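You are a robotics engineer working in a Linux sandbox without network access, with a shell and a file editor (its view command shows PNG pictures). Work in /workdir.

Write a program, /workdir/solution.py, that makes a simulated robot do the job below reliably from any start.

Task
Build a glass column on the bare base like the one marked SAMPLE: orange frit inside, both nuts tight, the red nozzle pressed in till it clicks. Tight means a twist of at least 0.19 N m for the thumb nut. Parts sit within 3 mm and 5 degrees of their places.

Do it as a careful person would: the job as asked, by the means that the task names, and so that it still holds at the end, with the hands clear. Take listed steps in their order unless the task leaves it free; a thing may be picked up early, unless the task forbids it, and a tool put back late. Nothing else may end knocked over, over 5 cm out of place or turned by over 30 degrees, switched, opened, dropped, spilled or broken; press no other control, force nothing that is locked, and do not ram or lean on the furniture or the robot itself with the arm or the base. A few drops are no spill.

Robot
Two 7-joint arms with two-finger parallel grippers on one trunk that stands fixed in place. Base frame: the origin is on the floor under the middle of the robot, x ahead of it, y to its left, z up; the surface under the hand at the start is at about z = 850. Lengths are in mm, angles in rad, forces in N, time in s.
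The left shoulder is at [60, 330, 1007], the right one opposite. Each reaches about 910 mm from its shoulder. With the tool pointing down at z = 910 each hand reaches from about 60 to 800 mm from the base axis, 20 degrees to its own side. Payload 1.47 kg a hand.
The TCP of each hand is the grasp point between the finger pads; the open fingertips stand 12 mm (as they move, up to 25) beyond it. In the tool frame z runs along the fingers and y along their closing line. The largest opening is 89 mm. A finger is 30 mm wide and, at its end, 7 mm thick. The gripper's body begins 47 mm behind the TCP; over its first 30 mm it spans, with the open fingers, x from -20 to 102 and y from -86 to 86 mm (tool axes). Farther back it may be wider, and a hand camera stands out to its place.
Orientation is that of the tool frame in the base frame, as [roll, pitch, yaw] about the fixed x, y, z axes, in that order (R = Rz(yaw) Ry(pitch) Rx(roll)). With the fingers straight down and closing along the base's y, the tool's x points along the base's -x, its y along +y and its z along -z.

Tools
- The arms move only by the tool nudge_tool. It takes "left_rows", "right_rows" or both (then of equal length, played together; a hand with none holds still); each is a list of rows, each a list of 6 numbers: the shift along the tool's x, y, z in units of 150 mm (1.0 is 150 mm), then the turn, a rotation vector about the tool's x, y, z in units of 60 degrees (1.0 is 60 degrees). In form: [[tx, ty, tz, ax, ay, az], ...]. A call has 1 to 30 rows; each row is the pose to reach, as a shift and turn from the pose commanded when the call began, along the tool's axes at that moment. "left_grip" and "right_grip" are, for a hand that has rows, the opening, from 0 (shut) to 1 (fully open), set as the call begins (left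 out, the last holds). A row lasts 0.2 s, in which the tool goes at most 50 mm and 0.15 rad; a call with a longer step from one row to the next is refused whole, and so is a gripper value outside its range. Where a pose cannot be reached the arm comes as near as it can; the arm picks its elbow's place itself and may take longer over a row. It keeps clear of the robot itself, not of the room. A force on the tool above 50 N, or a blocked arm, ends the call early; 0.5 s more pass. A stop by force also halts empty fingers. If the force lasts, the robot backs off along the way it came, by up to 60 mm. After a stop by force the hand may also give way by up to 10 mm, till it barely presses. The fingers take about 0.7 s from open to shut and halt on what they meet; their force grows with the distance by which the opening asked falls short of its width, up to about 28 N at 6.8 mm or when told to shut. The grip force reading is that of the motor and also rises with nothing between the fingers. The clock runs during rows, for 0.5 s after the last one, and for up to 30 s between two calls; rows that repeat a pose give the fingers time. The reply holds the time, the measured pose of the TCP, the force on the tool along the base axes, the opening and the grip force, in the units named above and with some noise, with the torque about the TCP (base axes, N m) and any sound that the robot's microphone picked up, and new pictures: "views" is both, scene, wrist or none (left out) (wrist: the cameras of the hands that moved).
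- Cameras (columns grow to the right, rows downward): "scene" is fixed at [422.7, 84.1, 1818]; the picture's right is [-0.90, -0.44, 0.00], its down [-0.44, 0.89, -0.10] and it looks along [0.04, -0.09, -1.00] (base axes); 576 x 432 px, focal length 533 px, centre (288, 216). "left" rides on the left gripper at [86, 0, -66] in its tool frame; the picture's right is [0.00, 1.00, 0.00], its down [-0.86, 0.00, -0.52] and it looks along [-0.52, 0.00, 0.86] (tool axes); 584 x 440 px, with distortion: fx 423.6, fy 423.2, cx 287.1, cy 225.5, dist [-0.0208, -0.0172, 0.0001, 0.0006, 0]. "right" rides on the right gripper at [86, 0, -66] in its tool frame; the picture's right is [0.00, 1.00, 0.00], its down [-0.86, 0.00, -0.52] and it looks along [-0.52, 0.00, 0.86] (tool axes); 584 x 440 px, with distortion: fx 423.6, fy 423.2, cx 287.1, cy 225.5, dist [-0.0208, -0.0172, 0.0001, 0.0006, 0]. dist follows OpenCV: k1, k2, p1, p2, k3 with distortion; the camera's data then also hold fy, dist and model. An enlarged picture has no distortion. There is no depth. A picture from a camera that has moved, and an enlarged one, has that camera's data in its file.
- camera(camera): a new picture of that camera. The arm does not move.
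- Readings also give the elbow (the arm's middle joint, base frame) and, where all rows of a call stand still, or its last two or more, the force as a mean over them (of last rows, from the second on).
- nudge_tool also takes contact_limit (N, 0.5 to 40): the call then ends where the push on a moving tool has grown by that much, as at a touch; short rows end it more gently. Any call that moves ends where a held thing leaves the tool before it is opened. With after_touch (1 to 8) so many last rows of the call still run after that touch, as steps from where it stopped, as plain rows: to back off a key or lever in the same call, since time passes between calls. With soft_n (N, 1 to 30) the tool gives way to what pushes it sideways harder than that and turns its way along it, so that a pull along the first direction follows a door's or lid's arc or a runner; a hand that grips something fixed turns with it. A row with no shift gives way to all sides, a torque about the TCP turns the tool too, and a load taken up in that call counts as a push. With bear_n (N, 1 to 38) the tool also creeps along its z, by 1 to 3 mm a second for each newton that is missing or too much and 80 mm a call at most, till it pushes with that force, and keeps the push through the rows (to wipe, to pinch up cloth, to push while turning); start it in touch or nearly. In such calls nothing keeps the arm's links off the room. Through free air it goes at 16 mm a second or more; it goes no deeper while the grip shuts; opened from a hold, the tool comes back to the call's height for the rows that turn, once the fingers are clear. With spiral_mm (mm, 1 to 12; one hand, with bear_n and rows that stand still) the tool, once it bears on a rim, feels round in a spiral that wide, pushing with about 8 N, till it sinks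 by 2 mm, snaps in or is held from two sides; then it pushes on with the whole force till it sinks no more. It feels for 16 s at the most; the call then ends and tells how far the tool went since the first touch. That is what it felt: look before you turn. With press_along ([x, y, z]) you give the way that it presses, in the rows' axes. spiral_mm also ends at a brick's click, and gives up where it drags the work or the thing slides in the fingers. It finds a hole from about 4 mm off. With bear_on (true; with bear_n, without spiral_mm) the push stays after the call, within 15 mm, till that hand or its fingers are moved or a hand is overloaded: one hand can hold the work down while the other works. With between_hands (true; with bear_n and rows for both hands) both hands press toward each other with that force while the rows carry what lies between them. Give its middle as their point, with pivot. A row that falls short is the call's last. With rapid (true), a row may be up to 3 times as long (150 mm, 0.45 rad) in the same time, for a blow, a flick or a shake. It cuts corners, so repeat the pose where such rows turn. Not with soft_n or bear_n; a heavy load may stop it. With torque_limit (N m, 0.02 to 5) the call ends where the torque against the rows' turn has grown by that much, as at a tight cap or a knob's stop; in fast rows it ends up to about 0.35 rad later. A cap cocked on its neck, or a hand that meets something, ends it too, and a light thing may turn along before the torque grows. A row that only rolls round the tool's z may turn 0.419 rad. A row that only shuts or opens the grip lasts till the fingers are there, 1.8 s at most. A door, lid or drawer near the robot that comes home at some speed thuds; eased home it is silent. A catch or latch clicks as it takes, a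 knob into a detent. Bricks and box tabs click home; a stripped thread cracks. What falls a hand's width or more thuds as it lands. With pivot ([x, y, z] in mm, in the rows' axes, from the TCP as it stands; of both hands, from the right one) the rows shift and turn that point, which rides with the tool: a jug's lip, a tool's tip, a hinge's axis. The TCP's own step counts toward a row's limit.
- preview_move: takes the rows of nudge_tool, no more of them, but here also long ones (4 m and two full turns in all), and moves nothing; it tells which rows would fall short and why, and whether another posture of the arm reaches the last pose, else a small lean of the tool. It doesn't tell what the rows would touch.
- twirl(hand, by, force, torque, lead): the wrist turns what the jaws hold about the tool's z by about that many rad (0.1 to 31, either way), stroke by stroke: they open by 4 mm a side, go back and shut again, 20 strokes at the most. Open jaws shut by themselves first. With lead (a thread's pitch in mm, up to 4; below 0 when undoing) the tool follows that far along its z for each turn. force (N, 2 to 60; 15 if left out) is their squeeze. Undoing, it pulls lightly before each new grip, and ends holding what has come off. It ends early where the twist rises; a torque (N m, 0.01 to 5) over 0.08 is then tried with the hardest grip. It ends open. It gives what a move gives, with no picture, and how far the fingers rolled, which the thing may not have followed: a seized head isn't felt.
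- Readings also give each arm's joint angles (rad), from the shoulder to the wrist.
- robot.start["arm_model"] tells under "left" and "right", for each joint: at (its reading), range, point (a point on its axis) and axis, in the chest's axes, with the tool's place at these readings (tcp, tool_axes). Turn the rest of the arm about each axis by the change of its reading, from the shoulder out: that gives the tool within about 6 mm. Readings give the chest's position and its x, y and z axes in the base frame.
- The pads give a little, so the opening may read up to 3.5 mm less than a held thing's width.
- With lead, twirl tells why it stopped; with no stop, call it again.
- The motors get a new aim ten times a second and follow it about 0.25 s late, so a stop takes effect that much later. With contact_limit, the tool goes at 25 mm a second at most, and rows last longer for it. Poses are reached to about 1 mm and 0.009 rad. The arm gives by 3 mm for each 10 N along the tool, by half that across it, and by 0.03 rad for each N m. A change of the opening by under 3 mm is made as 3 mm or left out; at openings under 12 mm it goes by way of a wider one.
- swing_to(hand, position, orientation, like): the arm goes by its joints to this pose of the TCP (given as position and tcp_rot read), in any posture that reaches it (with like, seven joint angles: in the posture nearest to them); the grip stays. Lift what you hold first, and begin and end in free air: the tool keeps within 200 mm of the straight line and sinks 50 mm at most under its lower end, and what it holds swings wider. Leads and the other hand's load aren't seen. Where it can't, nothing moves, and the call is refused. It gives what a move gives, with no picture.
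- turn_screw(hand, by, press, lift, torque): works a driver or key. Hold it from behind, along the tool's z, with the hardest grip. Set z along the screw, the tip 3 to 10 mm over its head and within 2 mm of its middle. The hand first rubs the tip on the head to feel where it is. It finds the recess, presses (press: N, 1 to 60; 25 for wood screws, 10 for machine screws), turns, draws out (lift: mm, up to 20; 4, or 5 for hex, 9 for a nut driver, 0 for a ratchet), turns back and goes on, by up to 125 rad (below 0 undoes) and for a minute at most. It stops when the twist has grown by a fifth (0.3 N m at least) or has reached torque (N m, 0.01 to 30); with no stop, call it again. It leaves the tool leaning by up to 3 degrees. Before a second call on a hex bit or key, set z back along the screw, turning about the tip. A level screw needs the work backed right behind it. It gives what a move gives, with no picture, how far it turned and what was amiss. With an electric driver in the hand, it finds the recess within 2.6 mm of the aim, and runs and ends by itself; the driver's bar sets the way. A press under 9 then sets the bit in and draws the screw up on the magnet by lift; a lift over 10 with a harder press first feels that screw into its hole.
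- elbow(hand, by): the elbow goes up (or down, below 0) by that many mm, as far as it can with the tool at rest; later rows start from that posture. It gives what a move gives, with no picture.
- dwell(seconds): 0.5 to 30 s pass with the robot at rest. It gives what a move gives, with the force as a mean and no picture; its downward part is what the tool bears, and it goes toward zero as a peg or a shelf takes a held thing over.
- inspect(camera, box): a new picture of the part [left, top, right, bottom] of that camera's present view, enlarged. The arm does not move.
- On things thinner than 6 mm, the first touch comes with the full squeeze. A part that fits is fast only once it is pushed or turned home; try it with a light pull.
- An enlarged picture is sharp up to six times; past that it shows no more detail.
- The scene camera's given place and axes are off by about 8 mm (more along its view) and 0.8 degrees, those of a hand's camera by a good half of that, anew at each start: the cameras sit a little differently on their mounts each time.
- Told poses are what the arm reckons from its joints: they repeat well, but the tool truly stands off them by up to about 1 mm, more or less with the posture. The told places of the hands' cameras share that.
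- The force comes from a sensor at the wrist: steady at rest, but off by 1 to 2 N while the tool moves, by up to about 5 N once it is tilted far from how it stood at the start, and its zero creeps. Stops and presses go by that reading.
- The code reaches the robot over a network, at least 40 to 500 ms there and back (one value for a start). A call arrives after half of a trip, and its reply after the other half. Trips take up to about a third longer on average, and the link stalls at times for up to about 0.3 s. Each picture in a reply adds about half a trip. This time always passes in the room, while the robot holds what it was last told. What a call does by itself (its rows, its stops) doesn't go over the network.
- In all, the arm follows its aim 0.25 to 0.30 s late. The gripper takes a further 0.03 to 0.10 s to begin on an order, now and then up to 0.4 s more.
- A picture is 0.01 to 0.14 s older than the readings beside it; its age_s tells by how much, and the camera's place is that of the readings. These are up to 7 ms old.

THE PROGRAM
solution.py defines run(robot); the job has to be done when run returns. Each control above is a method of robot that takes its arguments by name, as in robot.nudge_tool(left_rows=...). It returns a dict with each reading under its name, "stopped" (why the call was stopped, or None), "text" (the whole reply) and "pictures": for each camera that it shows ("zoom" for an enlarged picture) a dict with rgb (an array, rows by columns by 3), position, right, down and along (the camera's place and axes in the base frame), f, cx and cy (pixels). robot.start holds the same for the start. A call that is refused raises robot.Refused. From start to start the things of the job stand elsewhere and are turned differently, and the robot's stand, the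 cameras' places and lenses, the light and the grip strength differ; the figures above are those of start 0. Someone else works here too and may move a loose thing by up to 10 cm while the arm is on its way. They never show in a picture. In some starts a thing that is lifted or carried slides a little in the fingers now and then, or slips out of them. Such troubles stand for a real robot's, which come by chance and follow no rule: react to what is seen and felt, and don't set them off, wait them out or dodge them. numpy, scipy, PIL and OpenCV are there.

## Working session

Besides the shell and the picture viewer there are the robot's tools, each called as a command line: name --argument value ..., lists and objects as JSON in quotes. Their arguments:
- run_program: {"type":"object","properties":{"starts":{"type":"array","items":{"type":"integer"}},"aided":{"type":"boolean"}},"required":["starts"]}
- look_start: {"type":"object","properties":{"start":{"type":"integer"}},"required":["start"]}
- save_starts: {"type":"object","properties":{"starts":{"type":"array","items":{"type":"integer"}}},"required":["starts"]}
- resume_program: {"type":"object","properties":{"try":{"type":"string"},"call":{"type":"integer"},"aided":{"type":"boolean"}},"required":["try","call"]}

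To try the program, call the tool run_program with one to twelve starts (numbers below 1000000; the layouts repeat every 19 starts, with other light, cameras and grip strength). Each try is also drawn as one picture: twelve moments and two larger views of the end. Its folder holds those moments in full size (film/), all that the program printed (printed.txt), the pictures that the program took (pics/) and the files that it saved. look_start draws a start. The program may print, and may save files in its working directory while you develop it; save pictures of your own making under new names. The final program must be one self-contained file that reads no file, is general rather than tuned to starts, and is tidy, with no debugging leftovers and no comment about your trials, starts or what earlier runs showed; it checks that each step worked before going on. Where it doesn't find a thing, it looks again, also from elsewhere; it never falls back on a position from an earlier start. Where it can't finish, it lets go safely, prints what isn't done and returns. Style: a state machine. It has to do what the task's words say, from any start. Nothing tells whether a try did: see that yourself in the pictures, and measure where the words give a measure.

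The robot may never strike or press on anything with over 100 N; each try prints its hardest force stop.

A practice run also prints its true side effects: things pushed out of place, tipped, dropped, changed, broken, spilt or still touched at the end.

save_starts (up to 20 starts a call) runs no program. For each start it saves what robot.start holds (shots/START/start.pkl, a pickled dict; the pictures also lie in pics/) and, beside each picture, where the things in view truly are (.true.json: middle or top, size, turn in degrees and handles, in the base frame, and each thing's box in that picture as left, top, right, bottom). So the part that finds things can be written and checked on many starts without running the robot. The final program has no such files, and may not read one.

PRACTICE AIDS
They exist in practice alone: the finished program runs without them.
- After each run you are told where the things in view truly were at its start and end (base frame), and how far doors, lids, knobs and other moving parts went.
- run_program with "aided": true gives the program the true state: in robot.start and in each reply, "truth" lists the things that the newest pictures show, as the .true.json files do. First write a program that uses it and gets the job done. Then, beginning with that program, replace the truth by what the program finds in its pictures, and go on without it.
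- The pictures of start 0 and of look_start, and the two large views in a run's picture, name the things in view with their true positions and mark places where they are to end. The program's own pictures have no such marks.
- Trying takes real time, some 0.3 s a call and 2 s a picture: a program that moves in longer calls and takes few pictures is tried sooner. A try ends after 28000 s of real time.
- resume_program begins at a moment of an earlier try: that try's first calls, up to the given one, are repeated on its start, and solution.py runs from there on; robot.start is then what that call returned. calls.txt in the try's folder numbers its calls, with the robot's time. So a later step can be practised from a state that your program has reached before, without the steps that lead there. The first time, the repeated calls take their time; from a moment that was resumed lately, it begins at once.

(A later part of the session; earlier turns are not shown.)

View /workdir/v/a.png

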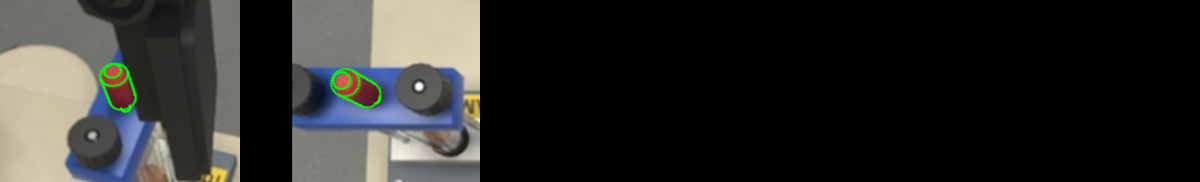

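```bash
cd /workdir; kill -- -$(cat /tmp/bash_jobs.1000/3737d3eee8b0/pid) 2>/dev/null; wc -l src/*.py; cat src/50_bench.py
```

```text
  116 src/10_geometry.py
  265 src/20_shapes.py
  230 src/30_views.py
  201 src/35_find.py
  101 src/40_calib.py
   66 src/45_near.py
  206 src/50_bench.py
  288 src/60_arm.py
  157 src/70_plan.py
  436 src/80_job.py
 2066 total


# ---------------------------------------------------------------------------
# What is known about the bench.
# ---------------------------------------------------------------------------

TALLEST = 240.0     # what is not known about a place is taken to be this high


def convincing(thing, share=1.0):
    """Glass and steel rods show fewer of their edges than other things do."""
    return thing.score > share * {TUBE: 0.2, BASE: 0.25}.get(thing.kind, 0.35)


def sighted_edge(picture, level):
    """The x of the bench's near edge, from a picture of the scene camera."""
    view = View(picture, Camera())
    points = lattice(np.arange(150, 900, 5), np.arange(-500, 500, 5), [level])
    points = points[view.shows(view.project(points))]
    columns, rows = view.project(points).astype(int).T
    colours = np.log(blur(view.rgb, 1.5) + 1)[rows, columns]
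    colours -= np.median(colours[(points[:, 0] > 500) & (abs(points[:, 1]) < 300)], axis=0)
    light = colours.mean(1)
    on_bench = (abs(light) < 0.3) & (length(colours - light[:, None]) < 0.05)
    return np.percentile(points[on_bench, 0], 2) - 10


class Relief:
    """The height of everything on the bench, as it is and widened by some margins."""

    GRID = Grid(1.0)

    def __init__(self, level, hulls, clutter=None):
        self.ceiling = level + 175      # higher than a finished column
        known = np.full(self.GRID.shape, level, np.float32)
        for corners in sorted(hulls, key=lambda corners: corners[:, 2].max()):
            fill_hull(known, self.GRID.cells(corners)[:, ::-1], corners[:, 2].max())
        layers = [known]
        if clutter is not None:
            for growth in (2, 4, 8):
                layers.append(dilate(np.maximum(layers[-1], clutter + np.float32(level)), growth))
        self.heights = np.dstack(layers)

    def under(self, points):
        cells = np.clip(np.rint(self.GRID.cells(points)), 0, np.array(self.GRID.shape) - 1)
        return self.heights[tuple(cells.astype(int).T)].T

    def gaps(self, points):
        """How far the points could sink together, for each of the margins."""
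        return np.array([(points[:, 2] - layer).min() for layer in self.under(points)])

    def crowding(self, points):
        """What it costs to come near things; infinite where a known one is in the way."""
        known, *widened = np.maximum(-self.gaps(points), 0)
        return np.inf if known else (np.sign(widened) + np.divide(widened, 20)) @ [3, 1, 0.3]

    def hides(self, target, eye):
        """Whether something known stands between the eye and the place round the target."""
        rays = np.linspace(target + lattice(*[(-30, -15, 0, 15, 30)] * 2, [15]), eye, 60)
        return self.gaps(rays.reshape(-1, 3))[0] < 0

    def lift(self, points):
        """How far the points must rise to be in free air."""
        return max(self.ceiling - points[:, 2].min(), 15 - self.gaps(points)[-1])


class Bench:
    def __init__(self):
        self.level = 850.0
        self.near_edge = 0.0
        self.base, self.sample, self.board = (Thing(kind, np.eye(4)) for kind in (BASE, BASE, BOARD))
        self.loose = [Thing(fitting.kind, np.eye(4)) for fitting in FITTINGS]
        self.fitted = []            # the fittings that are done
        self.ring_on_outlet = False
        self.mishaps = []           # the tool poses at which something went wrong
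        self.clutter = np.full(Relief.GRID.shape, TALLEST, np.float32)     # of unknown things
        self.skyline = self.relief()

    def part(self, kind):
        """A loose part of that kind. One that lies askew goes first, while there is more room."""
        return max((part for part in self.loose if part.kind is kind),
                   key=lambda part: (part.score > 0, part.tilt))

    def next_fitting(self):
        if not (self.fitted or self.ring_on_outlet) and self.part(OUTLET).tilt < 3 * DEG:
            return RING_ON_OUTLET
        return FITTINGS[len(self.fitted)]

    def host(self, fitting):
        return self.part(OUTLET) if fitting is RING_ON_OUTLET else self.base

    def seat(self, fitting):
        """The pose in which a part is to rest, straight under the place where it enters."""
        host = self.host(fitting).pose
        entrance = apply(host, fitting.seat + fitting.entry * Z)
        return pose(entrance - fitting.entry * Z, turn(azimuth_of(host[:3, 0]) * Z))

    def hulls(self, without=()):
        shapes = [(self.base, assembly(self.fitted)), (self.sample, assembly(FITTINGS))]
        shapes += [(thing, thing.kind.solid) for thing in (self.board, *self.loose)]
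        return [hull for thing, solid in shapes if thing.score and thing not in without
                for hull in solid.hulls(thing.pose)]

    def relief(self, without=()):
        return Relief(self.level, self.hulls(without), self.clutter)

    def candidates(self, kind, views):
        """Things of that kind that the views show, resting on what has been found so far."""
        ground = Relief(self.level, self.hulls())

        def hover(kind, place):
            points = apply(place, kind.solid.skin)
            return max(ground.gaps(points)[0], 0) + min(points[:, 2].min() - self.level, 0)

        def lies_free(thing):
            points = apply(thing.pose, kind.solid.skin)
            return np.mean(points[:, 2] > ground.under(points)[0]) > 0.4

        spots = colour_spots(kind, views, self.level)[:10 if kind.colour == "black" else 6]
        return filter(lies_free, [recognise(kind, spot, views, hover) for spot in spots])

    def is_sample(self, base, views):
        """The sample has a red nozzle on top, and it is not the column that is being built."""
        top = apply(base.pose, FITTINGS[-1].seat)
        red = [sample(np.float32(view.mask("red")), view.project(top)[None, None]).item()
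               for view in views if view.shows(view.project(top))]
        return sum(red) > 0.4 * len(red) and length(base.middle - self.base.middle) > 40

    @staticmethod
    def assign(things, candidates):
        """Give each thing the best candidate of its kind whose place no other one takes up."""
        for found in sorted(candidates, key=lambda found: -found.score):
            taken = any(thing.score and length(flat(thing.middle - found.middle)) < 12
                        for thing in things)
            wanted = [thing for thing in things if thing.kind is found.kind and not thing.score]
            if wanted and not taken and convincing(found, 0.65):
                wanted[0].pose, wanted[0].score = found.pose, found.score

    def sight_base(self, views):
        """Refine the base's pose; it counts as missing unless the last view shows it."""
        base = self.base
        solid = assembly(self.fitted[:2])
        for fitting in self.fitted:
            if fitting.kind is INLET:       # it hides the rest, and all that follows goes onto it
                solid = INLET.solid.moved(fitting.seat)
        guess = pose(flat(base.middle) + (self.level + PLATE.half[2]) * Z,
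                     turn(azimuth_of(base.pose[:3, 0]) * Z))
        guess = track(solid, guess, views, may_turn=True)
        base.pose, _ = fit_edges(solid, guess, views, leeway(5, 1.5, 0.003, 0.1))
        base.score = edge_support(solid, base.pose, views[-1:])
        base.score *= convincing(base)

    def sight_part(self, part, views):
        """Refine a loose part's pose; it counts as missing unless the last view shows it."""
        kind = part.kind
        guess = track(kind.solid, part.pose, views, may_turn=not kind.round or part.tilt > 10 * DEG)
        part.pose = refit(kind, guess, views).pose
        gap = Relief(self.level, self.hulls(self.loose)).gaps(apply(part.pose, kind.solid.skin))[0]
        if abs(gap) < 4:
            part.pose = refit(kind, shifted(part.pose, -gap * Z), views, rise=0.03).pose
        part.score = edge_support(kind.solid, part.pose, views[-1:])
        part.score *= convincing(part)

    def take_stock(self, views, elsewhere=()):
        """Find everything anew, but for parts that are known to be elsewhere."""
        parts = [part for part in self.loose if part not in elsewhere]
        things = (self.board, self.base, self.sample, *parts)
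        board, base, model, *unmoved = [
            refit(thing.kind, thing.pose, views_of(thing.kind, thing.middle, views)) for thing in things]
        for thing in things:
            thing.score = 0.0
        self.assign([self.board], [board, *find_slabs(BOARD, views, self.level)])
        bases = [base, model, *find_slabs(BASE, views, self.level)]
        self.assign([self.sample], [base for base in bases if self.is_sample(base, views)])
        self.assign([self.base], [base for base in bases if not self.is_sample(base, views)])
        if self.base.score:
            near = views_of(BASE, self.base.middle, views)
            self.sight_base(near[::-1])
            self.base.pose = max((self.base.pose, self.base.pose @ turning(np.pi * Z)),
                                 key=lambda place: edge_support(assembly(self.fitted), place, near))
        for round_ones in (False, True):
            group = [part for part in parts if part.kind.round == round_ones]
            self.assign(group, unmoved + [found for kind in dict.fromkeys(part.kind for part in group)
                                          for found in self.candidates(kind, views)])

    def map_clutter(self, views):
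        """Carve out the space through which bare bench or known things were seen."""
        grid, levels = Grid(5.0), self.level + np.arange(10, TALLEST + 1, 10)
        bare = grid.gather(views, [view.mask("bench") for view in views], [self.level])[0]
        top = bare > 0.7 * grid.gather(views, [view.clear for view in views], [self.level])[0] + 0.1
        row, column = np.argwhere(ndimage.binary_opening(top, iterations=4)).min(0, initial=999) + 2
        tiles = (grid.point((row, column), self.level)
                 + 100 * (lattice(range(7), range(13), [0])[:, None] + lattice((0, 1), (0, 1), [0])))
        on_bench, empty = [view.silhouette(tiles, 1) for view in views], []
        for view, telling in zip(views, on_bench):
            edges = np.hypot(*[length(slope) for slope in view.slopes]) > 5
            known = view.silhouette(self.hulls(), 7)
            other = (ndimage.binary_opening(~view.mask("bench")) | edges) & telling & view.clear & ~known
            other = ndimage.binary_fill_holes(dilate(np.uint8(other), 4))       # glass shows only its rim
            empty.append(telling & (known | ~other))
        free, seen = (grid.gather(views, images, levels) for images in (empty, on_bench))
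        stacked = np.logical_and.accumulate(free <= 0.3 * seen + 0.1).sum(0)
        stacked[:row + 2] = stacked[:, :column + 2] = 0
        solid = dilate(np.uint8(stacked > 4), 2) * (stacked > 1)      # shadows and stains stay low
        self.clutter = np.kron(10 * stacked * solid, np.ones((5, 5))).astype(np.float32)
        self.skyline = self.relief()
```

```bash
cd /workdir; cat src/80_job.py
```

```text
# ---------------------------------------------------------------------------
# The job.
# ---------------------------------------------------------------------------

# Where each hand looks in a survey: so far behind the bench's edge and out to its own side,
# toward that azimuth and down at that elevation.
SURVEY = ((170, 80, 0, 58), (160, 260, 55, 60), (140, 400, 75, 66), (150, 260, 115, 68),
          (280, 240, 180, 86), (280, 30, 205, 88), (130, 110, 240, 74), (170, 120, 290, 58))
MOST_ATTEMPTS = 12      # at any one step
FIRM_PUSH = 27.0        # N; more than any push fit needs


class State(enum.Enum):
    """Each state is carried out by the method of ColumnBuilder that bears its name."""
    SURVEY = enum.auto()
    PLAN = enum.auto()
    SEARCH = enum.auto()
    PICK = enum.auto()
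    SET_DOWN = enum.auto()
    INSERT = enum.auto()
    CHECK = enum.auto()
    SCREW = enum.auto()
    TIGHTEN = enum.auto()
    PRESS = enum.auto()
    RECOVER = enum.auto()
    FINISH = enum.auto()
    DONE = enum.auto()


class ColumnBuilder:
    def __init__(self, robot):
        self.link, self.bench = Link(robot), Bench()
        self.arms = [Arm(self.link, side, self.bench) for side in ("left", "right")]
        self.arm = self.arms[0]     # the one at work; the other is parked
        self.fitting = self.part = self.planner = self.transfer = None
        self.placed = False         # the part is on its host, but not yet known to be home
        self.calibrated = self.nuts_tight = self.pressed = self.clicked = False
        self.attempts = 0
        self.insertions = 0         # tried with the present grip

    def run(self):
        state = State.SURVEY
        while state is not State.DONE:
            state = self.step(state)

    def step(self, state):
        try:
            return getattr(self, state.name.lower())()
        except Setback as setback:
            print(f"{state.name}: {setback}")
            self.bench.mishaps.append(self.arm.pose)
            self.attempts += 1
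            return State.RECOVER if self.attempts < MOST_ATTEMPTS else State.FINISH

    # ----- What the states share -----

    @property
    def host(self):
        return self.bench.host(self.fitting)

    @property
    def holding(self):
        return any(arm.load for arm in self.arms)

    def use(self, arm):
        for other in self.arms:
            if other is not arm:
                other.park()
        self.arm = arm
        return arm

    def look_over_bench(self, arm):
        """Pictures of the arm's half of the bench, from other places at each new attempt."""
        self.use(arm)
        views = []
        for ahead, aside, azimuth, elevation in SURVEY:
            target = np.array([self.bench.near_edge + ahead, arm.sign * aside, self.bench.level])
            target += min(self.attempts, 2) * 20 * heading(2.4 * self.attempts)
            arm.travel(looking(target, 410 if elevation > 80 else 430,
                               arm.sign * azimuth * DEG, elevation * DEG))
            views.append(arm.look())
        return views

    def easiest(self, choices, drawback=lambda tool: 0):
        """Of several lists of tool poses, the arm and the list that strain the least."""
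        def cost(choice):
            arm, tools = choice
            rolling = abs(arm.reach.posture(tools[0]) - arm.posture)[-1]
            return (sum(arm.reach.strain(tool) + drawback(tool) for tool in tools)
                    + 0.5 * rolling + 6 * (arm is not self.arm))

        arm, tools = min(itertools.product(self.arms, choices), key=cost)
        if cost((arm, tools)) == np.inf:
            raise Setback("the column is out of reach")
        return self.use(arm), tools

    def look_at_host(self, level):
        """Two pictures of that level over the host, from a side where nothing is in the way."""
        others = self.bench.relief(without=[self.host, self.part])
        target = apply(self.host.pose, level * Z)
        across = azimuth_of(self.host.pose[:3, 1])
        distance = (self.bench.skyline.ceiling + 85 - target[2]) / np.sin(56 * DEG)
        arm, tools = self.easiest(
            [[looking(target, max(distance, 190), across + (side + skew + aside) * DEG, 56 * DEG, roll)
              for aside in (-20, 20)]
             for side, skew, roll in lattice((0, 180), (0, -25, 25), np.arange(4) * np.pi / 2)],
            lambda tool: 15 * others.hides(target, (tool @ MOUNT)[:3, 3]))
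        views = []
        for tool in tools:
            arm.travel(tool)
            if arm.opening < 70:
                arm.grip(FULL_OPENING)
            views.append(arm.look())
        self.sight(self.host, views)
        return views

    def sight(self, thing, views):
        if thing is self.bench.base:
            self.bench.sight_base(views)
        else:
            self.bench.sight_part(thing, views)
        if not thing.score:
            raise Setback(f"the {thing.kind.name} is not where it was")

    def sight_load(self, view):
        """Measure how the part sits in the fingers."""
        arm, kind = self.arm, self.arm.load.kind
        arm.load = fit_in_hand(arm.load, view)
        if kind is RING:
            held = convincing(arm.load) or arm.read("grasp_force") > 0.8
        else:
            held = arm.opening > arm.load.width - kind.squeeze + 1.5
        if not held:
            arm.load = None
            raise Setback(f"the {kind.name} is not in the fingers")

    def let_go(self):
        arm = self.arm
        self.part.pose = arm.pose @ arm.load.pose
        arm.grip(self.planner.roomy_opening(arm, arm.load, arm.pose))
        arm.load = None
        arm.creep(arm.reach.eased(backed_off(arm.pose)))
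        arm.rise()

    def over_seat(self, height):
        """The tool pose that holds the part so high over its seat."""
        part = shifted(self.bench.seat(self.fitting), height * Z) @ self.transfer.goal
        return part @ inverse(self.arm.load.pose)

    def height_over_seat(self):
        return self.arm.pose[2, 3] - self.over_seat(0)[2, 3]

    def press_till_click(self, idle_force, lowest):
        """Push down in small steps and give way sideways, so that the nozzle goes in straight."""
        arm = self.arm
        for _ in range(25):
            push = arm.force - idle_force
            if self.heard_click() or push[2] > FIRM_PUSH or arm.pose[2, 3] < lowest:
                break
            arm.shift(GIVE[0] * flat(push) - 0.9 * Z)
        self.clicked |= self.heard_click()

    def heard_click(self):
        return "snap" in self.link.heard or "click" in self.link.heard

    def reach_round_nut(self, middle, tip_level):
        """Set open fingers round a nut on the column, rolled back to leave room for turning."""
        position = apply(self.bench.base.pose, middle) + (tip_level + tip_reach(NUT.width)) * Z
        arm, _ = self.easiest([[hanging(position, azimuth * DEG)] for azimuth in range(-90, 91, 45)])
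        tool = hanging(position, azimuth_of(position - arm.reach.shoulder) + 1.3)
        arm.travel(tool)
        arm.grip(NUT.width + 11)
        arm.creep(tool)
        arm.settle(tool)
        return arm

    # ----- The states -----

    def survey(self):
        for arm in self.arms:
            arm.park()
            arm.grip(FULL_OPENING)
        picture = self.link.robot.camera(camera="scene")["pictures"]["scene"]
        self.bench.near_edge = sighted_edge(picture, self.bench.level)
        views_by_hand = [self.look_over_bench(arm) for arm in self.arms]
        calibrate(self.bench, views_by_hand, [arm.opening for arm in self.arms])
        self.calibrated = True
        self.bench.take_stock(sum(views_by_hand, []))
        self.bench.map_clutter(sum(views_by_hand, []))
        return State.PLAN

    def search(self):
        """Look the whole bench over again, since something has been moved or has fallen."""
        views = [view for arm in self.arms for view in self.look_over_bench(arm)]
        self.bench.take_stock(views, [self.part] if self.holding or self.placed else [])
        self.bench.map_clutter(views)
        if self.missing():
            raise Setback(f"the {self.missing().kind.name} is nowhere to be seen")
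        return State.PLAN

    def missing(self):
        """A thing that the next step needs and whose place is not known."""
        needed = [self.bench.base, self.host]
        if not (self.holding or self.placed):
            needed.append(self.bench.part(self.fitting.kind))
        return next((thing for thing in needed if not thing.score), None)

    def plan(self):
        bench = self.bench
        if len(bench.fitted) == len(FITTINGS) or self.attempts >= MOST_ATTEMPTS:
            return State.FINISH
        if not (self.holding or self.placed):
            self.fitting = bench.next_fitting()
            self.part = bench.part(self.fitting.kind)
            self.placed = self.part.kind is RING and bench.ring_on_outlet
        if self.missing():
            return State.SEARCH
        if self.fitting.kind is NOZZLE and not self.nuts_tight:
            return State.TIGHTEN
        if self.placed:
            return State.CHECK
        self.planner = Planner(bench, self.arms, self.part, self.fitting)
        bench.skyline = self.planner.relief
        self.transfer = self.planner.choose(regrip=self.holding and self.insertions >= 2)
        if not self.transfer:
            self.part.score = 0.0
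            raise Setback(f"there is no safe way to move the {self.part.kind.name}")
        if not self.holding:
            return State.PICK
        if self.transfer.direct:
            self.transfer.goal = inverse(bench.seat(self.fitting)) @ self.transfer.goal
            return State.INSERT
        return State.SET_DOWN

    def pick(self):
        arm, load, part = self.use(self.transfer.arm), self.transfer.load, self.part
        part.pose = self.transfer.source

        def over_part(distance):
            return backed_off(part.pose @ inverse(load.pose), distance)

        arm.travel(overlooking(over_part(0), part.middle))
        arm.grip(self.planner.roomy_opening(arm, load, over_part(0)))
        views = [arm.look()]
        self.sight(part, views)
        arm.travel(over_part(HOVER))
        arm.creep(over_part(HOVER))
        self.sight(part, views + [arm.look()])
        fingertips = apply(over_part(0), fingers(round(load.width)).corners)[:, 2].min()
        arm.settle(over_part(min(np.vstack(part.hulls())[:, 2].max() - fingertips + 4, HOVER)))
        arm.feel(over_part(0))
        if arm.pose[2, 3] > over_part(2.5)[2, 3]:
            raise Setback(f"the fingers met something beside the {part.kind.name}")
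        arm.grip(load.width - part.kind.squeeze)
        off = apply(inverse(arm.pose), part.middle) - load.middle
        arm.load = dataclasses.replace(load, pose=shifted(load.pose, off * (X + Z)))
        part.score, self.insertions = 0.0, 0
        arm.creep(shifted(arm.pose, HOVER * Z))
        self.sight_load(arm.look())
        return State.PLAN

    def set_down(self):
        """Put the part on a free spot, from which it can be taken in a better way."""
        arm = self.use(self.transfer.arm)
        arm.travel(self.transfer.goal @ inverse(arm.load.pose))
        self.sight_load(arm.look())
        tool = self.transfer.goal @ inverse(arm.load.pose)
        if self.planner.set_down_cost(arm, arm.load, tool) == np.inf:
            raise Setback(f"the {self.part.kind.name} has shifted too far in the fingers")
        arm.travel(tool)
        arm.creep(shifted(tool, 8 * Z))
        arm.feel(shifted(tool, -3 * Z))
        self.let_go()
        self.part.score = 1.0
        self.attempts += 1
        return State.PLAN

    def insert(self):
        arm, fitting = self.use(self.transfer.arm), self.fitting
        self.insertions += 1
        views = []
        for side in (-1, 1):
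            tool = overlooking(self.over_seat(0), self.bench.seat(fitting)[:3, 3] + fitting.entry * Z)
            arm.travel(shifted(tool, 45 * side * tool[:3, 1]))
            views.append(arm.look())
        self.sight_load(views[-1])
        self.sight(self.host, views)
        if self.planner.insert_cost(arm, arm.load, self.over_seat(0)) == np.inf:
            raise Setback(f"the {fitting.kind.name} has shifted too far in the fingers")
        arm.travel(self.over_seat(fitting.entry + 10))
        arm.creep(self.over_seat(fitting.entry + 10))
        views.insert(0, arm.look())
        self.sight_load(views[0])
        self.sight(self.host, views)
        arm.settle(self.over_seat(fitting.entry + 4))
        idle_force, self.link.heard = arm.force, ""
        arm.feel(self.over_seat(fitting.entry - 5))
        if self.height_over_seat() > fitting.entry - 2.5:
            arm.bear(6, spiral_mm=3)
        for force in (4, 6):
            if self.height_over_seat() > fitting.release + 1.5:
                arm.feel(shifted(arm.pose, ((fitting.release or -2.5) - self.height_over_seat()) * Z), force)
        if fitting.kind is NOZZLE:
            self.press_till_click(idle_force, self.over_seat(-2.5)[2, 3])
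        elif self.height_over_seat() > fitting.slide + 1:
            arm.bear(6, spiral_mm=2)
        if self.height_over_seat() > fitting.slide + 1:
            raise Setback(f"the {fitting.kind.name} does not go onto its seat")
        arm.relax(idle_force)
        self.placed, self.pressed = True, False
        self.let_go()
        return State.CHECK

    def check(self):
        """See whether the part sits in its place."""
        bench, fitting, part = self.bench, self.fitting, self.part
        views = self.look_at_host(fitting.seat[2])
        seen = fit_on_host(fitting, self.host.pose, views)
        part.pose, part.score = seen.pose, 0.0
        off = apply(inverse(self.host.pose), seen.middle) - fitting.seat
        in_line = convincing(seen) and length(flat(off)) < 3
        if part.kind is NUT:
            home = fitting.seat[2] + off[2] < NUT_HOME + 2.6
            if in_line and not home and off[2] < 3:
                return State.SCREW
        elif part.kind is RING:     # on the column, the tube takes it the rest of the way
            in_line &= seen.tilt < 27 * DEG
            home = off[2] < 4 or self.host is bench.base
        else:
            home = abs(off[2]) < 2.5 and seen.tilt < 5 * DEG and (self.clicked or part.kind is not NOZZLE)
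        if part.kind in (RING, NOZZLE) and in_line and not (home or self.pressed):
            return State.PRESS
        self.placed = False
        if part.kind is RING:
            bench.ring_on_outlet = in_line and home
        if not (in_line and home):
            part.score = seen.score * convincing(seen)
            raise Setback(f"the {part.kind.name} does not sit in its place")
        if self.host is bench.base:
            bench.fitted.append(fitting)
            bench.loose.remove(part)
            bench.mishaps, self.attempts = [], 0
        return State.PLAN

    def screw(self):
        """Run a nut down, but not quite: one nut alone would tip the block under it."""
        height = apply(inverse(self.bench.base.pose), self.part.middle)[2]
        height = min(height, self.fitting.seat[2])
        self.attempts += 1
        for _ in range(2):
            to_go = 2 * np.pi * (height - NUT_HOME - 0.6) / THREAD_PITCH
            if to_go > 1:
                arm = self.reach_round_nut(flat(self.fitting.seat) + height * Z, -3)
                self.link.call("twirl", hand=arm.side, by=float(min(to_go, 17)), lead=THREAD_PITCH)
                height -= THREAD_PITCH * self.link.reply["fingers rolled"] / (2 * np.pi)
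            if self.link.reply["stopped"]:
                break
        self.arm.rise()
        return State.PLAN

    def tighten(self):
        """Turn the nuts in turns until both resist. Pressing down keeps the base from spinning."""
        resisted = 0
        for stroke in range(24):
            if stroke % 6 == 5:
                self.look_at_host(NUT_HOME)
            arm = self.reach_round_nut((-1) ** stroke * ROD_X * X + NUT_HOME * Z, -1)
            idle_force, idle_twist = arm.force, arm.read("wrist_torque")[2]
            arm.grip(0)
            arm.bear(8)
            twist = arm.read("wrist_torque")[2] - idle_twist
            stopped = arm.nudge([turning(0.07 * row * Z) for row in range(1, 31)], bear_n=8,
                                torque_limit=float(max(TIGHT_TWIST - twist, 0.12)))
            resisted = resisted + 1 if stopped and "torque" in self.link.reply["stopped"] else 0
            arm.relax(idle_force)
            arm.grip(NUT.width + 11)
            arm.rise()
            if resisted == 4:
                break
        else:
            raise Setback("the thumb nuts do not get tight")
        self.look_at_host(NUT_HOME)
        self.nuts_tight, self.attempts = True, 0
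        return State.PLAN

    def press(self):
        """Push a part home with the fingertips: shut on the nozzle, astride the spigot on the ring."""
        kind, seat = self.part.kind, self.bench.seat(self.fitting)
        opening = 19 if kind is RING else 0
        top = apply(seat, kind.solid.corners[:, 2].max() * Z)
        proud = np.vstack(self.part.hulls())[:, 2].max() - top[2]
        others = self.bench.relief(without=[self.host, self.part])
        self.pressed = True
        arm, [tool] = self.easiest(
            [[hanging(top + tip_reach(opening) * Z, azimuth * DEG)] for azimuth in range(0, 360, 30)],
            lambda tool: others.crowding(apply(tool, hand(opening).skin)))
        arm.travel(tool)
        arm.grip(opening)
        arm.settle(shifted(tool, (proud + 5) * Z))
        idle_force, self.link.heard = arm.force, ""
        arm.feel(shifted(tool, -2 * Z), 6)
        if kind is NOZZLE:
            self.press_till_click(idle_force, tool[2, 3] - 5)
            self.clicked |= (arm.force - idle_force)[2] > FIRM_PUSH
        elif arm.pose[2, 3] > tool[2, 3] + 3:
            arm.bear(8, spiral_mm=2)
            arm.feel(shifted(arm.pose, (tool[2, 3] - 2 - arm.pose[2, 3]) * Z), 6)
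        arm.move(shifted(arm.pose, 30 * Z), step=10)
        return State.PLAN

    def recover(self):
        """Get into free air and see whether the part is still held."""
        self.arm.rise()
        if self.arm.load:
            self.sight_load(self.arm.look())
        return State.PLAN if self.calibrated else State.SURVEY

    def finish(self):
        """Put down what is still held, take the hands away and tell what is not done."""
        with contextlib.suppress(Setback):
            self.transfer = self.holding and self.planner.to_bench([])
            if self.transfer:
                self.set_down()
        for arm in self.arms:
            with contextlib.suppress(Setback):
                arm.park()
        undone = [f"{fitting.kind.name} not fitted" for fitting in FITTINGS[len(self.bench.fitted):]]
        undone += [] if self.nuts_tight else ["nuts not tight"]
        print(f"Not done: {', '.join(undone)}." if undone else "The column is built.")
        return State.DONE


def run(robot):
    ColumnBuilder(robot).run()
```

```bash
cd /workdir; cat src/10_geometry.py src/20_shapes.py
```

```text
"""Builds a glass column on the bare base, like the sample.

The hand cameras survey the bench and are calibrated on what they see. Each part is then found
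by colour and shape, looked at from close by, picked up, measured in the fingers, lowered onto
its seat by sight and touch, and checked there. The thumb nuts are run down and tightened in
turns, and the nozzle is pressed in until it clicks.

The job is the state machine ColumnBuilder at the end of this file.
"""

import contextlib
import copy
import dataclasses
import enum
import functools
import itertools

import cv2
import numpy as np
from scipy import ndimage
from scipy.spatial.transform import Rotation

X, Y, Z = np.eye(3)
DEG = np.pi / 180


# ---------------------------------------------------------------------------
# Geometry. A pose is a 4 x 4 matrix; lengths are in mm.
# ---------------------------------------------------------------------------

def length(v):
    return np.linalg.norm(v, axis=-1)


def unit(v):
    v = np.asarray(v, float)
    return v / np.maximum(length(v)[..., None], 1e-9)


def dot(a, b):
    return (a * b).sum(-1)


def flat(v):
    return v * (X + Y)


def turn(vector):
    return Rotation.from_rotvec(vector).as_matrix()


def turn_vector(rotation):
    return Rotation.from_matrix(rotation).as_rotvec()


def angle(a, b):
    return np.arccos(np.clip(dot(unit(a), unit(b)), -1, 1))


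def angle_about(axis, a, b):
    return np.arctan2(dot(np.cross(a, b), axis), dot(a, b))


def revolve(v, axis, by):
    """Turn vectors about axes that are square to them."""
    return v * np.cos(by)[..., None] + np.cross(axis, v) * np.sin(by)[..., None]


def swing(a, b):
    """The rotation vector of the shortest turn from direction a to b."""
    return unit(np.cross(a, b)) * angle(a, b)


def heading(azimuth):
    return np.array([np.cos(azimuth), np.sin(azimuth), 0.0])


def azimuth_of(v):
    return float(np.arctan2(v[1], v[0]))


def pose(position=(0, 0, 0), rotation=np.eye(3)):
    result = np.eye(4)
    result[:3, :3] = rotation
    result[:3, 3] = position
    return result


def turning(vector):
    return pose(rotation=turn(vector))


def inverse(p):
    return pose(-p[:3, :3].T @ p[:3, 3], p[:3, :3].T)


def shifted(p, by):
    return pose(p[:3, 3] + by, p[:3, :3])


def nudged(p, step):
    """The pose after a shift and a turn about its own origin, both along the base's axes."""
    return pose(p[:3, 3] + step[:3], turn(step[3:]) @ p[:3, :3])


def step_between(a, b):
    """The step that nudges pose a into pose b."""
    return np.r_[b[:3, 3] - a[:3, 3], turn_vector(b[:3, :3] @ a[:3, :3].T)]


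def apply(p, points):
    return np.asarray(points) @ p[:3, :3].T + p[:3, 3]


def lattice(*axes):
    return np.stack(np.meshgrid(*axes, indexing="ij"), -1).reshape(-1, len(axes)).astype(float)


# ---------------------------------------------------------------------------
# Shapes, used both to recognise things and to keep clear of them.
# ---------------------------------------------------------------------------

def segment(a, b, step):
    """Points along a straight edge, each with the edge's direction."""
    a, b = np.asarray(a, float), np.asarray(b, float)
    count = max(1, int(round(length(b - a) / step)))
    share = (np.arange(count)[:, None] + 0.5) / count
    return np.hstack([a + share * (b - a), np.tile(unit(b - a), (count, 1))])


class Box:
    def __init__(self, low, high):
        self.middle = (np.array(low, float) + high) / 2
        self.half = abs(np.array(high, float) - low) / 2
        self.corners = self.middle + self.half * lattice(*[(-1, 1)] * 3)

    def moved(self, by):
        return Box(self.middle + by - self.half, self.middle + by + self.half)

    def depth(self, points):
        return (self.half - abs(points - self.middle)).min(-1)

    def creases(self):
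        return [segment(a, b, 2.5) for a, b in itertools.combinations(self.corners, 2)
                if np.count_nonzero(a - b) == 1]

    def flanks(self, eye):
        return []

    def skin(self, step):
        points = lattice(*[np.linspace(-1, 1, int(np.ceil(2 * h / step)) + 1) for h in self.half])
        return self.middle + self.half * points[abs(points).max(1) == 1]


class Lathe:
    """A turned shape: (radius, z) pairs from the bottom up, about an upright axis at x."""

    def __init__(self, *profile, x=0.0):
        self.radii, self.levels = np.array(profile, float).T
        self.foot = x * X
        self.corners = np.vstack([self.circle(r, z, 24)[:, :3] for r, z in profile])

    def moved(self, by):
        return Lathe(*zip(self.radii, self.levels + by[2]), x=self.foot[0] + by[0])

    def circle(self, radius, level, count):
        around = np.arange(count) * 2 * np.pi / count
        out = np.c_[np.cos(around), np.sin(around), 0 * around]
        return np.hstack([self.foot + radius * out + level * Z, np.cross(Z, out)])

    def depth(self, points):
        x, y, z = np.moveaxis(points - self.foot, -1, 0)
        return np.min([np.interp(z, self.levels, self.radii) - np.hypot(x, y),
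                       z - self.levels[0], self.levels[-1] - z], axis=0)

    def creases(self):
        return [self.circle(r, z, int(12 + 3 * r)) for r, z in zip(self.radii, self.levels)]

    def flanks(self, eye):
        """The lines along which the straight stretches are seen edge on from the eye."""
        lines = []
        toward = flat(eye - self.foot)
        for radius, next_radius, low, high in zip(self.radii, self.radii[1:],
                                                  self.levels, self.levels[1:]):
            if radius == next_radius and radius < length(toward):
                for side in (-1, 1):
                    way = heading(azimuth_of(toward) + side * np.arccos(radius / length(toward)))
                    foot = self.foot + radius * way
                    lines.append(segment(foot + low * Z, foot + high * Z, 1 + (high - low) / 70))
        return lines

    def skin(self, step):
        low, high = self.levels[[0, -1]]
        return np.vstack([self.circle(np.interp(z, self.levels, self.radii), z, 24)[:, :3]
                          for z in np.linspace(low, high, int(np.ceil((high - low) / step)) + 1)])


class Solid:
    """A union of boxes and turned shapes, less its bores."""

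    def __init__(self, *pieces, bores=(), clear=False):
        self.pieces, self.bores, self.clear = pieces, tuple(bores), clear
        self.corners = np.vstack([piece.corners for piece in pieces])
        self.radius = length(self.corners).max()

    def moved(self, by):
        return Solid(*[piece.moved(by) for piece in self.pieces],
                     bores=[bore.moved(by) for bore in self.bores])

    def joined(self, other):
        return Solid(*self.pieces, *other.pieces, bores=self.bores + other.bores)

    def creases(self):
        return np.vstack([line for piece in self.pieces + self.bores for line in piece.creases()])

    def skin(self):
        return np.vstack([piece.skin(4) for piece in self.pieces])

    def hulls(self, place):
        """The corners of each convex piece, with the solid at that pose."""
        return [apply(place, piece.corners) for piece in self.pieces]

    def edges(self, eye):
        """Points and directions of the edges that are in sight from the eye."""
        lines = np.vstack([self.creases] + [line for piece in self.pieces + self.bores
                                            for line in piece.flanks(eye)])
        if not self.clear:
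            steps = np.geomspace(0.5, 2 * self.radius, 12 + int(self.radius / 4))
            sight = lines[:, :3] + steps[:, None, None] * unit(eye - lines[:, :3])
            inside = np.any([piece.depth(sight) > 0.05 for piece in self.pieces], axis=0)
            for bore in self.bores:
                inside &= bore.depth(sight) < -0.05
            lines = lines[~inside.any(0)]
        return lines[:, :3], lines[:, 3:]


def tip_reach(opening):
    """How far the fingertips stand beyond the TCP; the fingers swing on 55 mm links."""
    return np.sqrt(55 ** 2 - (opening / 2 - 9) ** 2) - 30.0


@functools.lru_cache(maxsize=None)
def fingers(opening):
    """The fingers with their links, in the tool frame."""
    half, tip = opening / 2, tip_reach(opening)
    return Solid(*[Box((-width, side * inner, tip - back), (width, side * outer, tip - front))
                   for side in (-1, 1) for width, inner, outer, front, back in
                   ((15.5, half, half + 7, 0, 39), (8, half + 7, half + 10.5, 7, 22),
                    (8, half + 7, half + 13.5, 22, 39), (15, half, half + 20, 38, 74),
                    (9, half + 20, half + 34, 49, 74), (7, half + 34, 56 + 0.68 * half, 57, 90))])


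@functools.lru_cache(maxsize=None)
def hand(opening):
    """The fingers, the gripper's body, the camera and the arm's last link, in the tool frame."""
    return Solid(*fingers(opening).pieces, Box((-15, -25, -48), (15, 25, -15)),
                 Box((-25, -50, -72), (25, 50, -48)), Box((-29, -50, -98), (29, 50, -72)),
                 Box((-38, -50, -150), (38, 50, -98)), Box((-56, -17, -115), (-30, 17, -79)),
                 Box((25, -12, -120), (74, 12, -86)), Box((73, -15, -96), (105, 15, -62)),
                 Lathe((50, -300), (50, -150)))


BULGE = Lathe((15, -65), (45, -50), (65, -15), (65, 15))     # several of these cover the forearm


# ---------------------------------------------------------------------------
# The parts, and the order in which they go together.
# ---------------------------------------------------------------------------

ROD_X = 33.0            # each rod stands this far from the column's axis
ROD_TOP = 148.0         # over the middle of the base plate
NUT_HOME = 140.0        # a tight nut's middle over that of the base plate
THREAD_PITCH = 1.0
TIGHT_TWIST = 0.3       # N m, safely over the 0.19 that makes a thumb nut tight


def at_rods(*profile):
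    return [Lathe(*profile, x=x) for x in (-ROD_X, ROD_X)]


@dataclasses.dataclass(frozen=True, eq=False)
class Kind:
    """A kind of thing. Its frame lies in its middle, with z up as it sits in the column."""
    name: str
    colour: str
    solid: Solid
    width: float = 0.0          # between the pads
    squeeze: float = 7.0        # by how much the grip is asked to fall short of the width
    tip_levels: tuple = ()      # the z down to which the fingertips may reach, the best first
    round: bool = True
    reversible: bool = False    # the same either way up


PLATE = Box((-56, -42, -7), (56, 42, 7))
BARE_BASE = Solid(PLATE, *at_rods((3, 7), (3, ROD_TOP - 1), (2, ROD_TOP)))
BASE = Kind("base", "slate", Solid(PLATE), round=False)
BOARD = Kind("parts board", "grey", Solid(Box((-80, -80, -8), (80, 80, 8))), round=False)
OUTLET = Kind("outlet block", "white",
              Solid(Box((-45, -16, -16), (45, 16, 0)), Lathe((7.5, 0), (7.5, 14.5), (6, 16)),
                    bores=at_rods((3.3, -16), (3.3, 0))),
              width=32, tip_levels=(-12, -8, -5), round=False)
RING = Kind("seal ring", "black",
            Solid(Lathe((13.9, -3.8), (13.9, 3.8)), bores=[Lathe((8, -3.8), (8, 3.8))]),
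            width=28, squeeze=3.3, tip_levels=(-2.5, -1.5), reversible=True)
TUBE = Kind("glass tube", "glass",
            Solid(Lathe((12, -42.5), (12, 42.5)), bores=[Lathe((7.9, -42.5), (7.9, 42.5))],
                  clear=True),
            width=24, squeeze=6, tip_levels=(15, 25), reversible=True)
FRIT = Kind("frit", "orange", Solid(Lathe((6, -8), (7.2, -6.8), (7.2, 6.8), (6, 8))),
            width=14.4, squeeze=5, tip_levels=(-1.5, 1), reversible=True)
INLET = Kind("inlet block", "blue",
             Solid(Box((-45, -16, -4), (45, 16, 12)), Lathe((6, -12), (7.5, -10.5), (7.5, -4)),
                   bores=[*at_rods((3.3, -4), (3.3, 12)), Lathe((2.8, 2), (2.8, 12))]),
             width=32, tip_levels=(-1, 3, 6, 7.5), round=False)
NUT = Kind("thumb nut", "black",
           Solid(Lathe((12.5, -3), (12.5, 8)), Lathe((6.7, -8), (6.7, -3)),
                 bores=[Lathe((3.3, -8), (3.3, 8))]),
           width=25, squeeze=9, tip_levels=(-4, -1, 2))
NOZZLE = Kind("nozzle", "red",
              Solid(Lathe((7, -7.5), (7, 12.5), (4.2, 15.5)), Lathe((2.55, -15.3), (2.55, -7.5))),
              width=14, tip_levels=(-3, 1, 4))


@dataclasses.dataclass(frozen=True, eq=False)
class Fitting:
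    """How a part goes onto its host, in the host's frame."""
    kind: Kind
    seat: np.ndarray    # where its middle comes to rest
    entry: float        # the height over the seat at which it meets what guides it
    release: float = 0  # the height over the seat at which it should be let go
    slide: float = 2    # the greatest height over the seat from which it gets home alone


FITTINGS = (        # their host is the base
    Fitting(OUTLET, 23 * Z, entry=141, release=38, slide=50),
    Fitting(RING, 27 * Z, entry=16, slide=8),
    Fitting(TUBE, 73.5 * Z, entry=8),
    Fitting(FRIT, 47 * Z, entry=77, release=72, slide=74),
    Fitting(INLET, 120 * Z, entry=32),
    Fitting(NUT, 145.7 * Z - ROD_X * X, entry=10.3, slide=3),
    Fitting(NUT, 145.7 * Z + ROD_X * X, entry=10.3, slide=3),
    Fitting(NOZZLE, 139.5 * Z, entry=8),
)
# The rods leave the hand little room, so the ring is best put on the outlet block beforehand.
RING_ON_OUTLET = Fitting(RING, 4 * Z, entry=16, slide=8)


def assembly(fittings):
    """The base with those parts on it."""
    solid = BARE_BASE
    for fitting in fittings:
        middle = flat(fitting.seat) + NUT_HOME * Z if fitting.kind is NUT else fitting.seat
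        solid = solid.joined(fitting.kind.solid.moved(middle))
    return solid


@dataclasses.dataclass(eq=False)
class Thing:
    kind: Kind
    pose: np.ndarray
    score: float = 0.0  # how well the pictures bear it out; 0 while it is missing

    @property
    def middle(self):
        return self.pose[:3, 3]

    @property
    def tilt(self):
        tilt = angle(self.pose[:3, 2], Z)
        return min(tilt, np.pi - tilt) if self.kind.reversible else tilt

    def hulls(self):
        return self.kind.solid.hulls(self.pose)


@dataclasses.dataclass(eq=False)
class Load(Thing):
    """A thing in the fingers, with its pose in the tool frame."""
    width: float = 0.0
```

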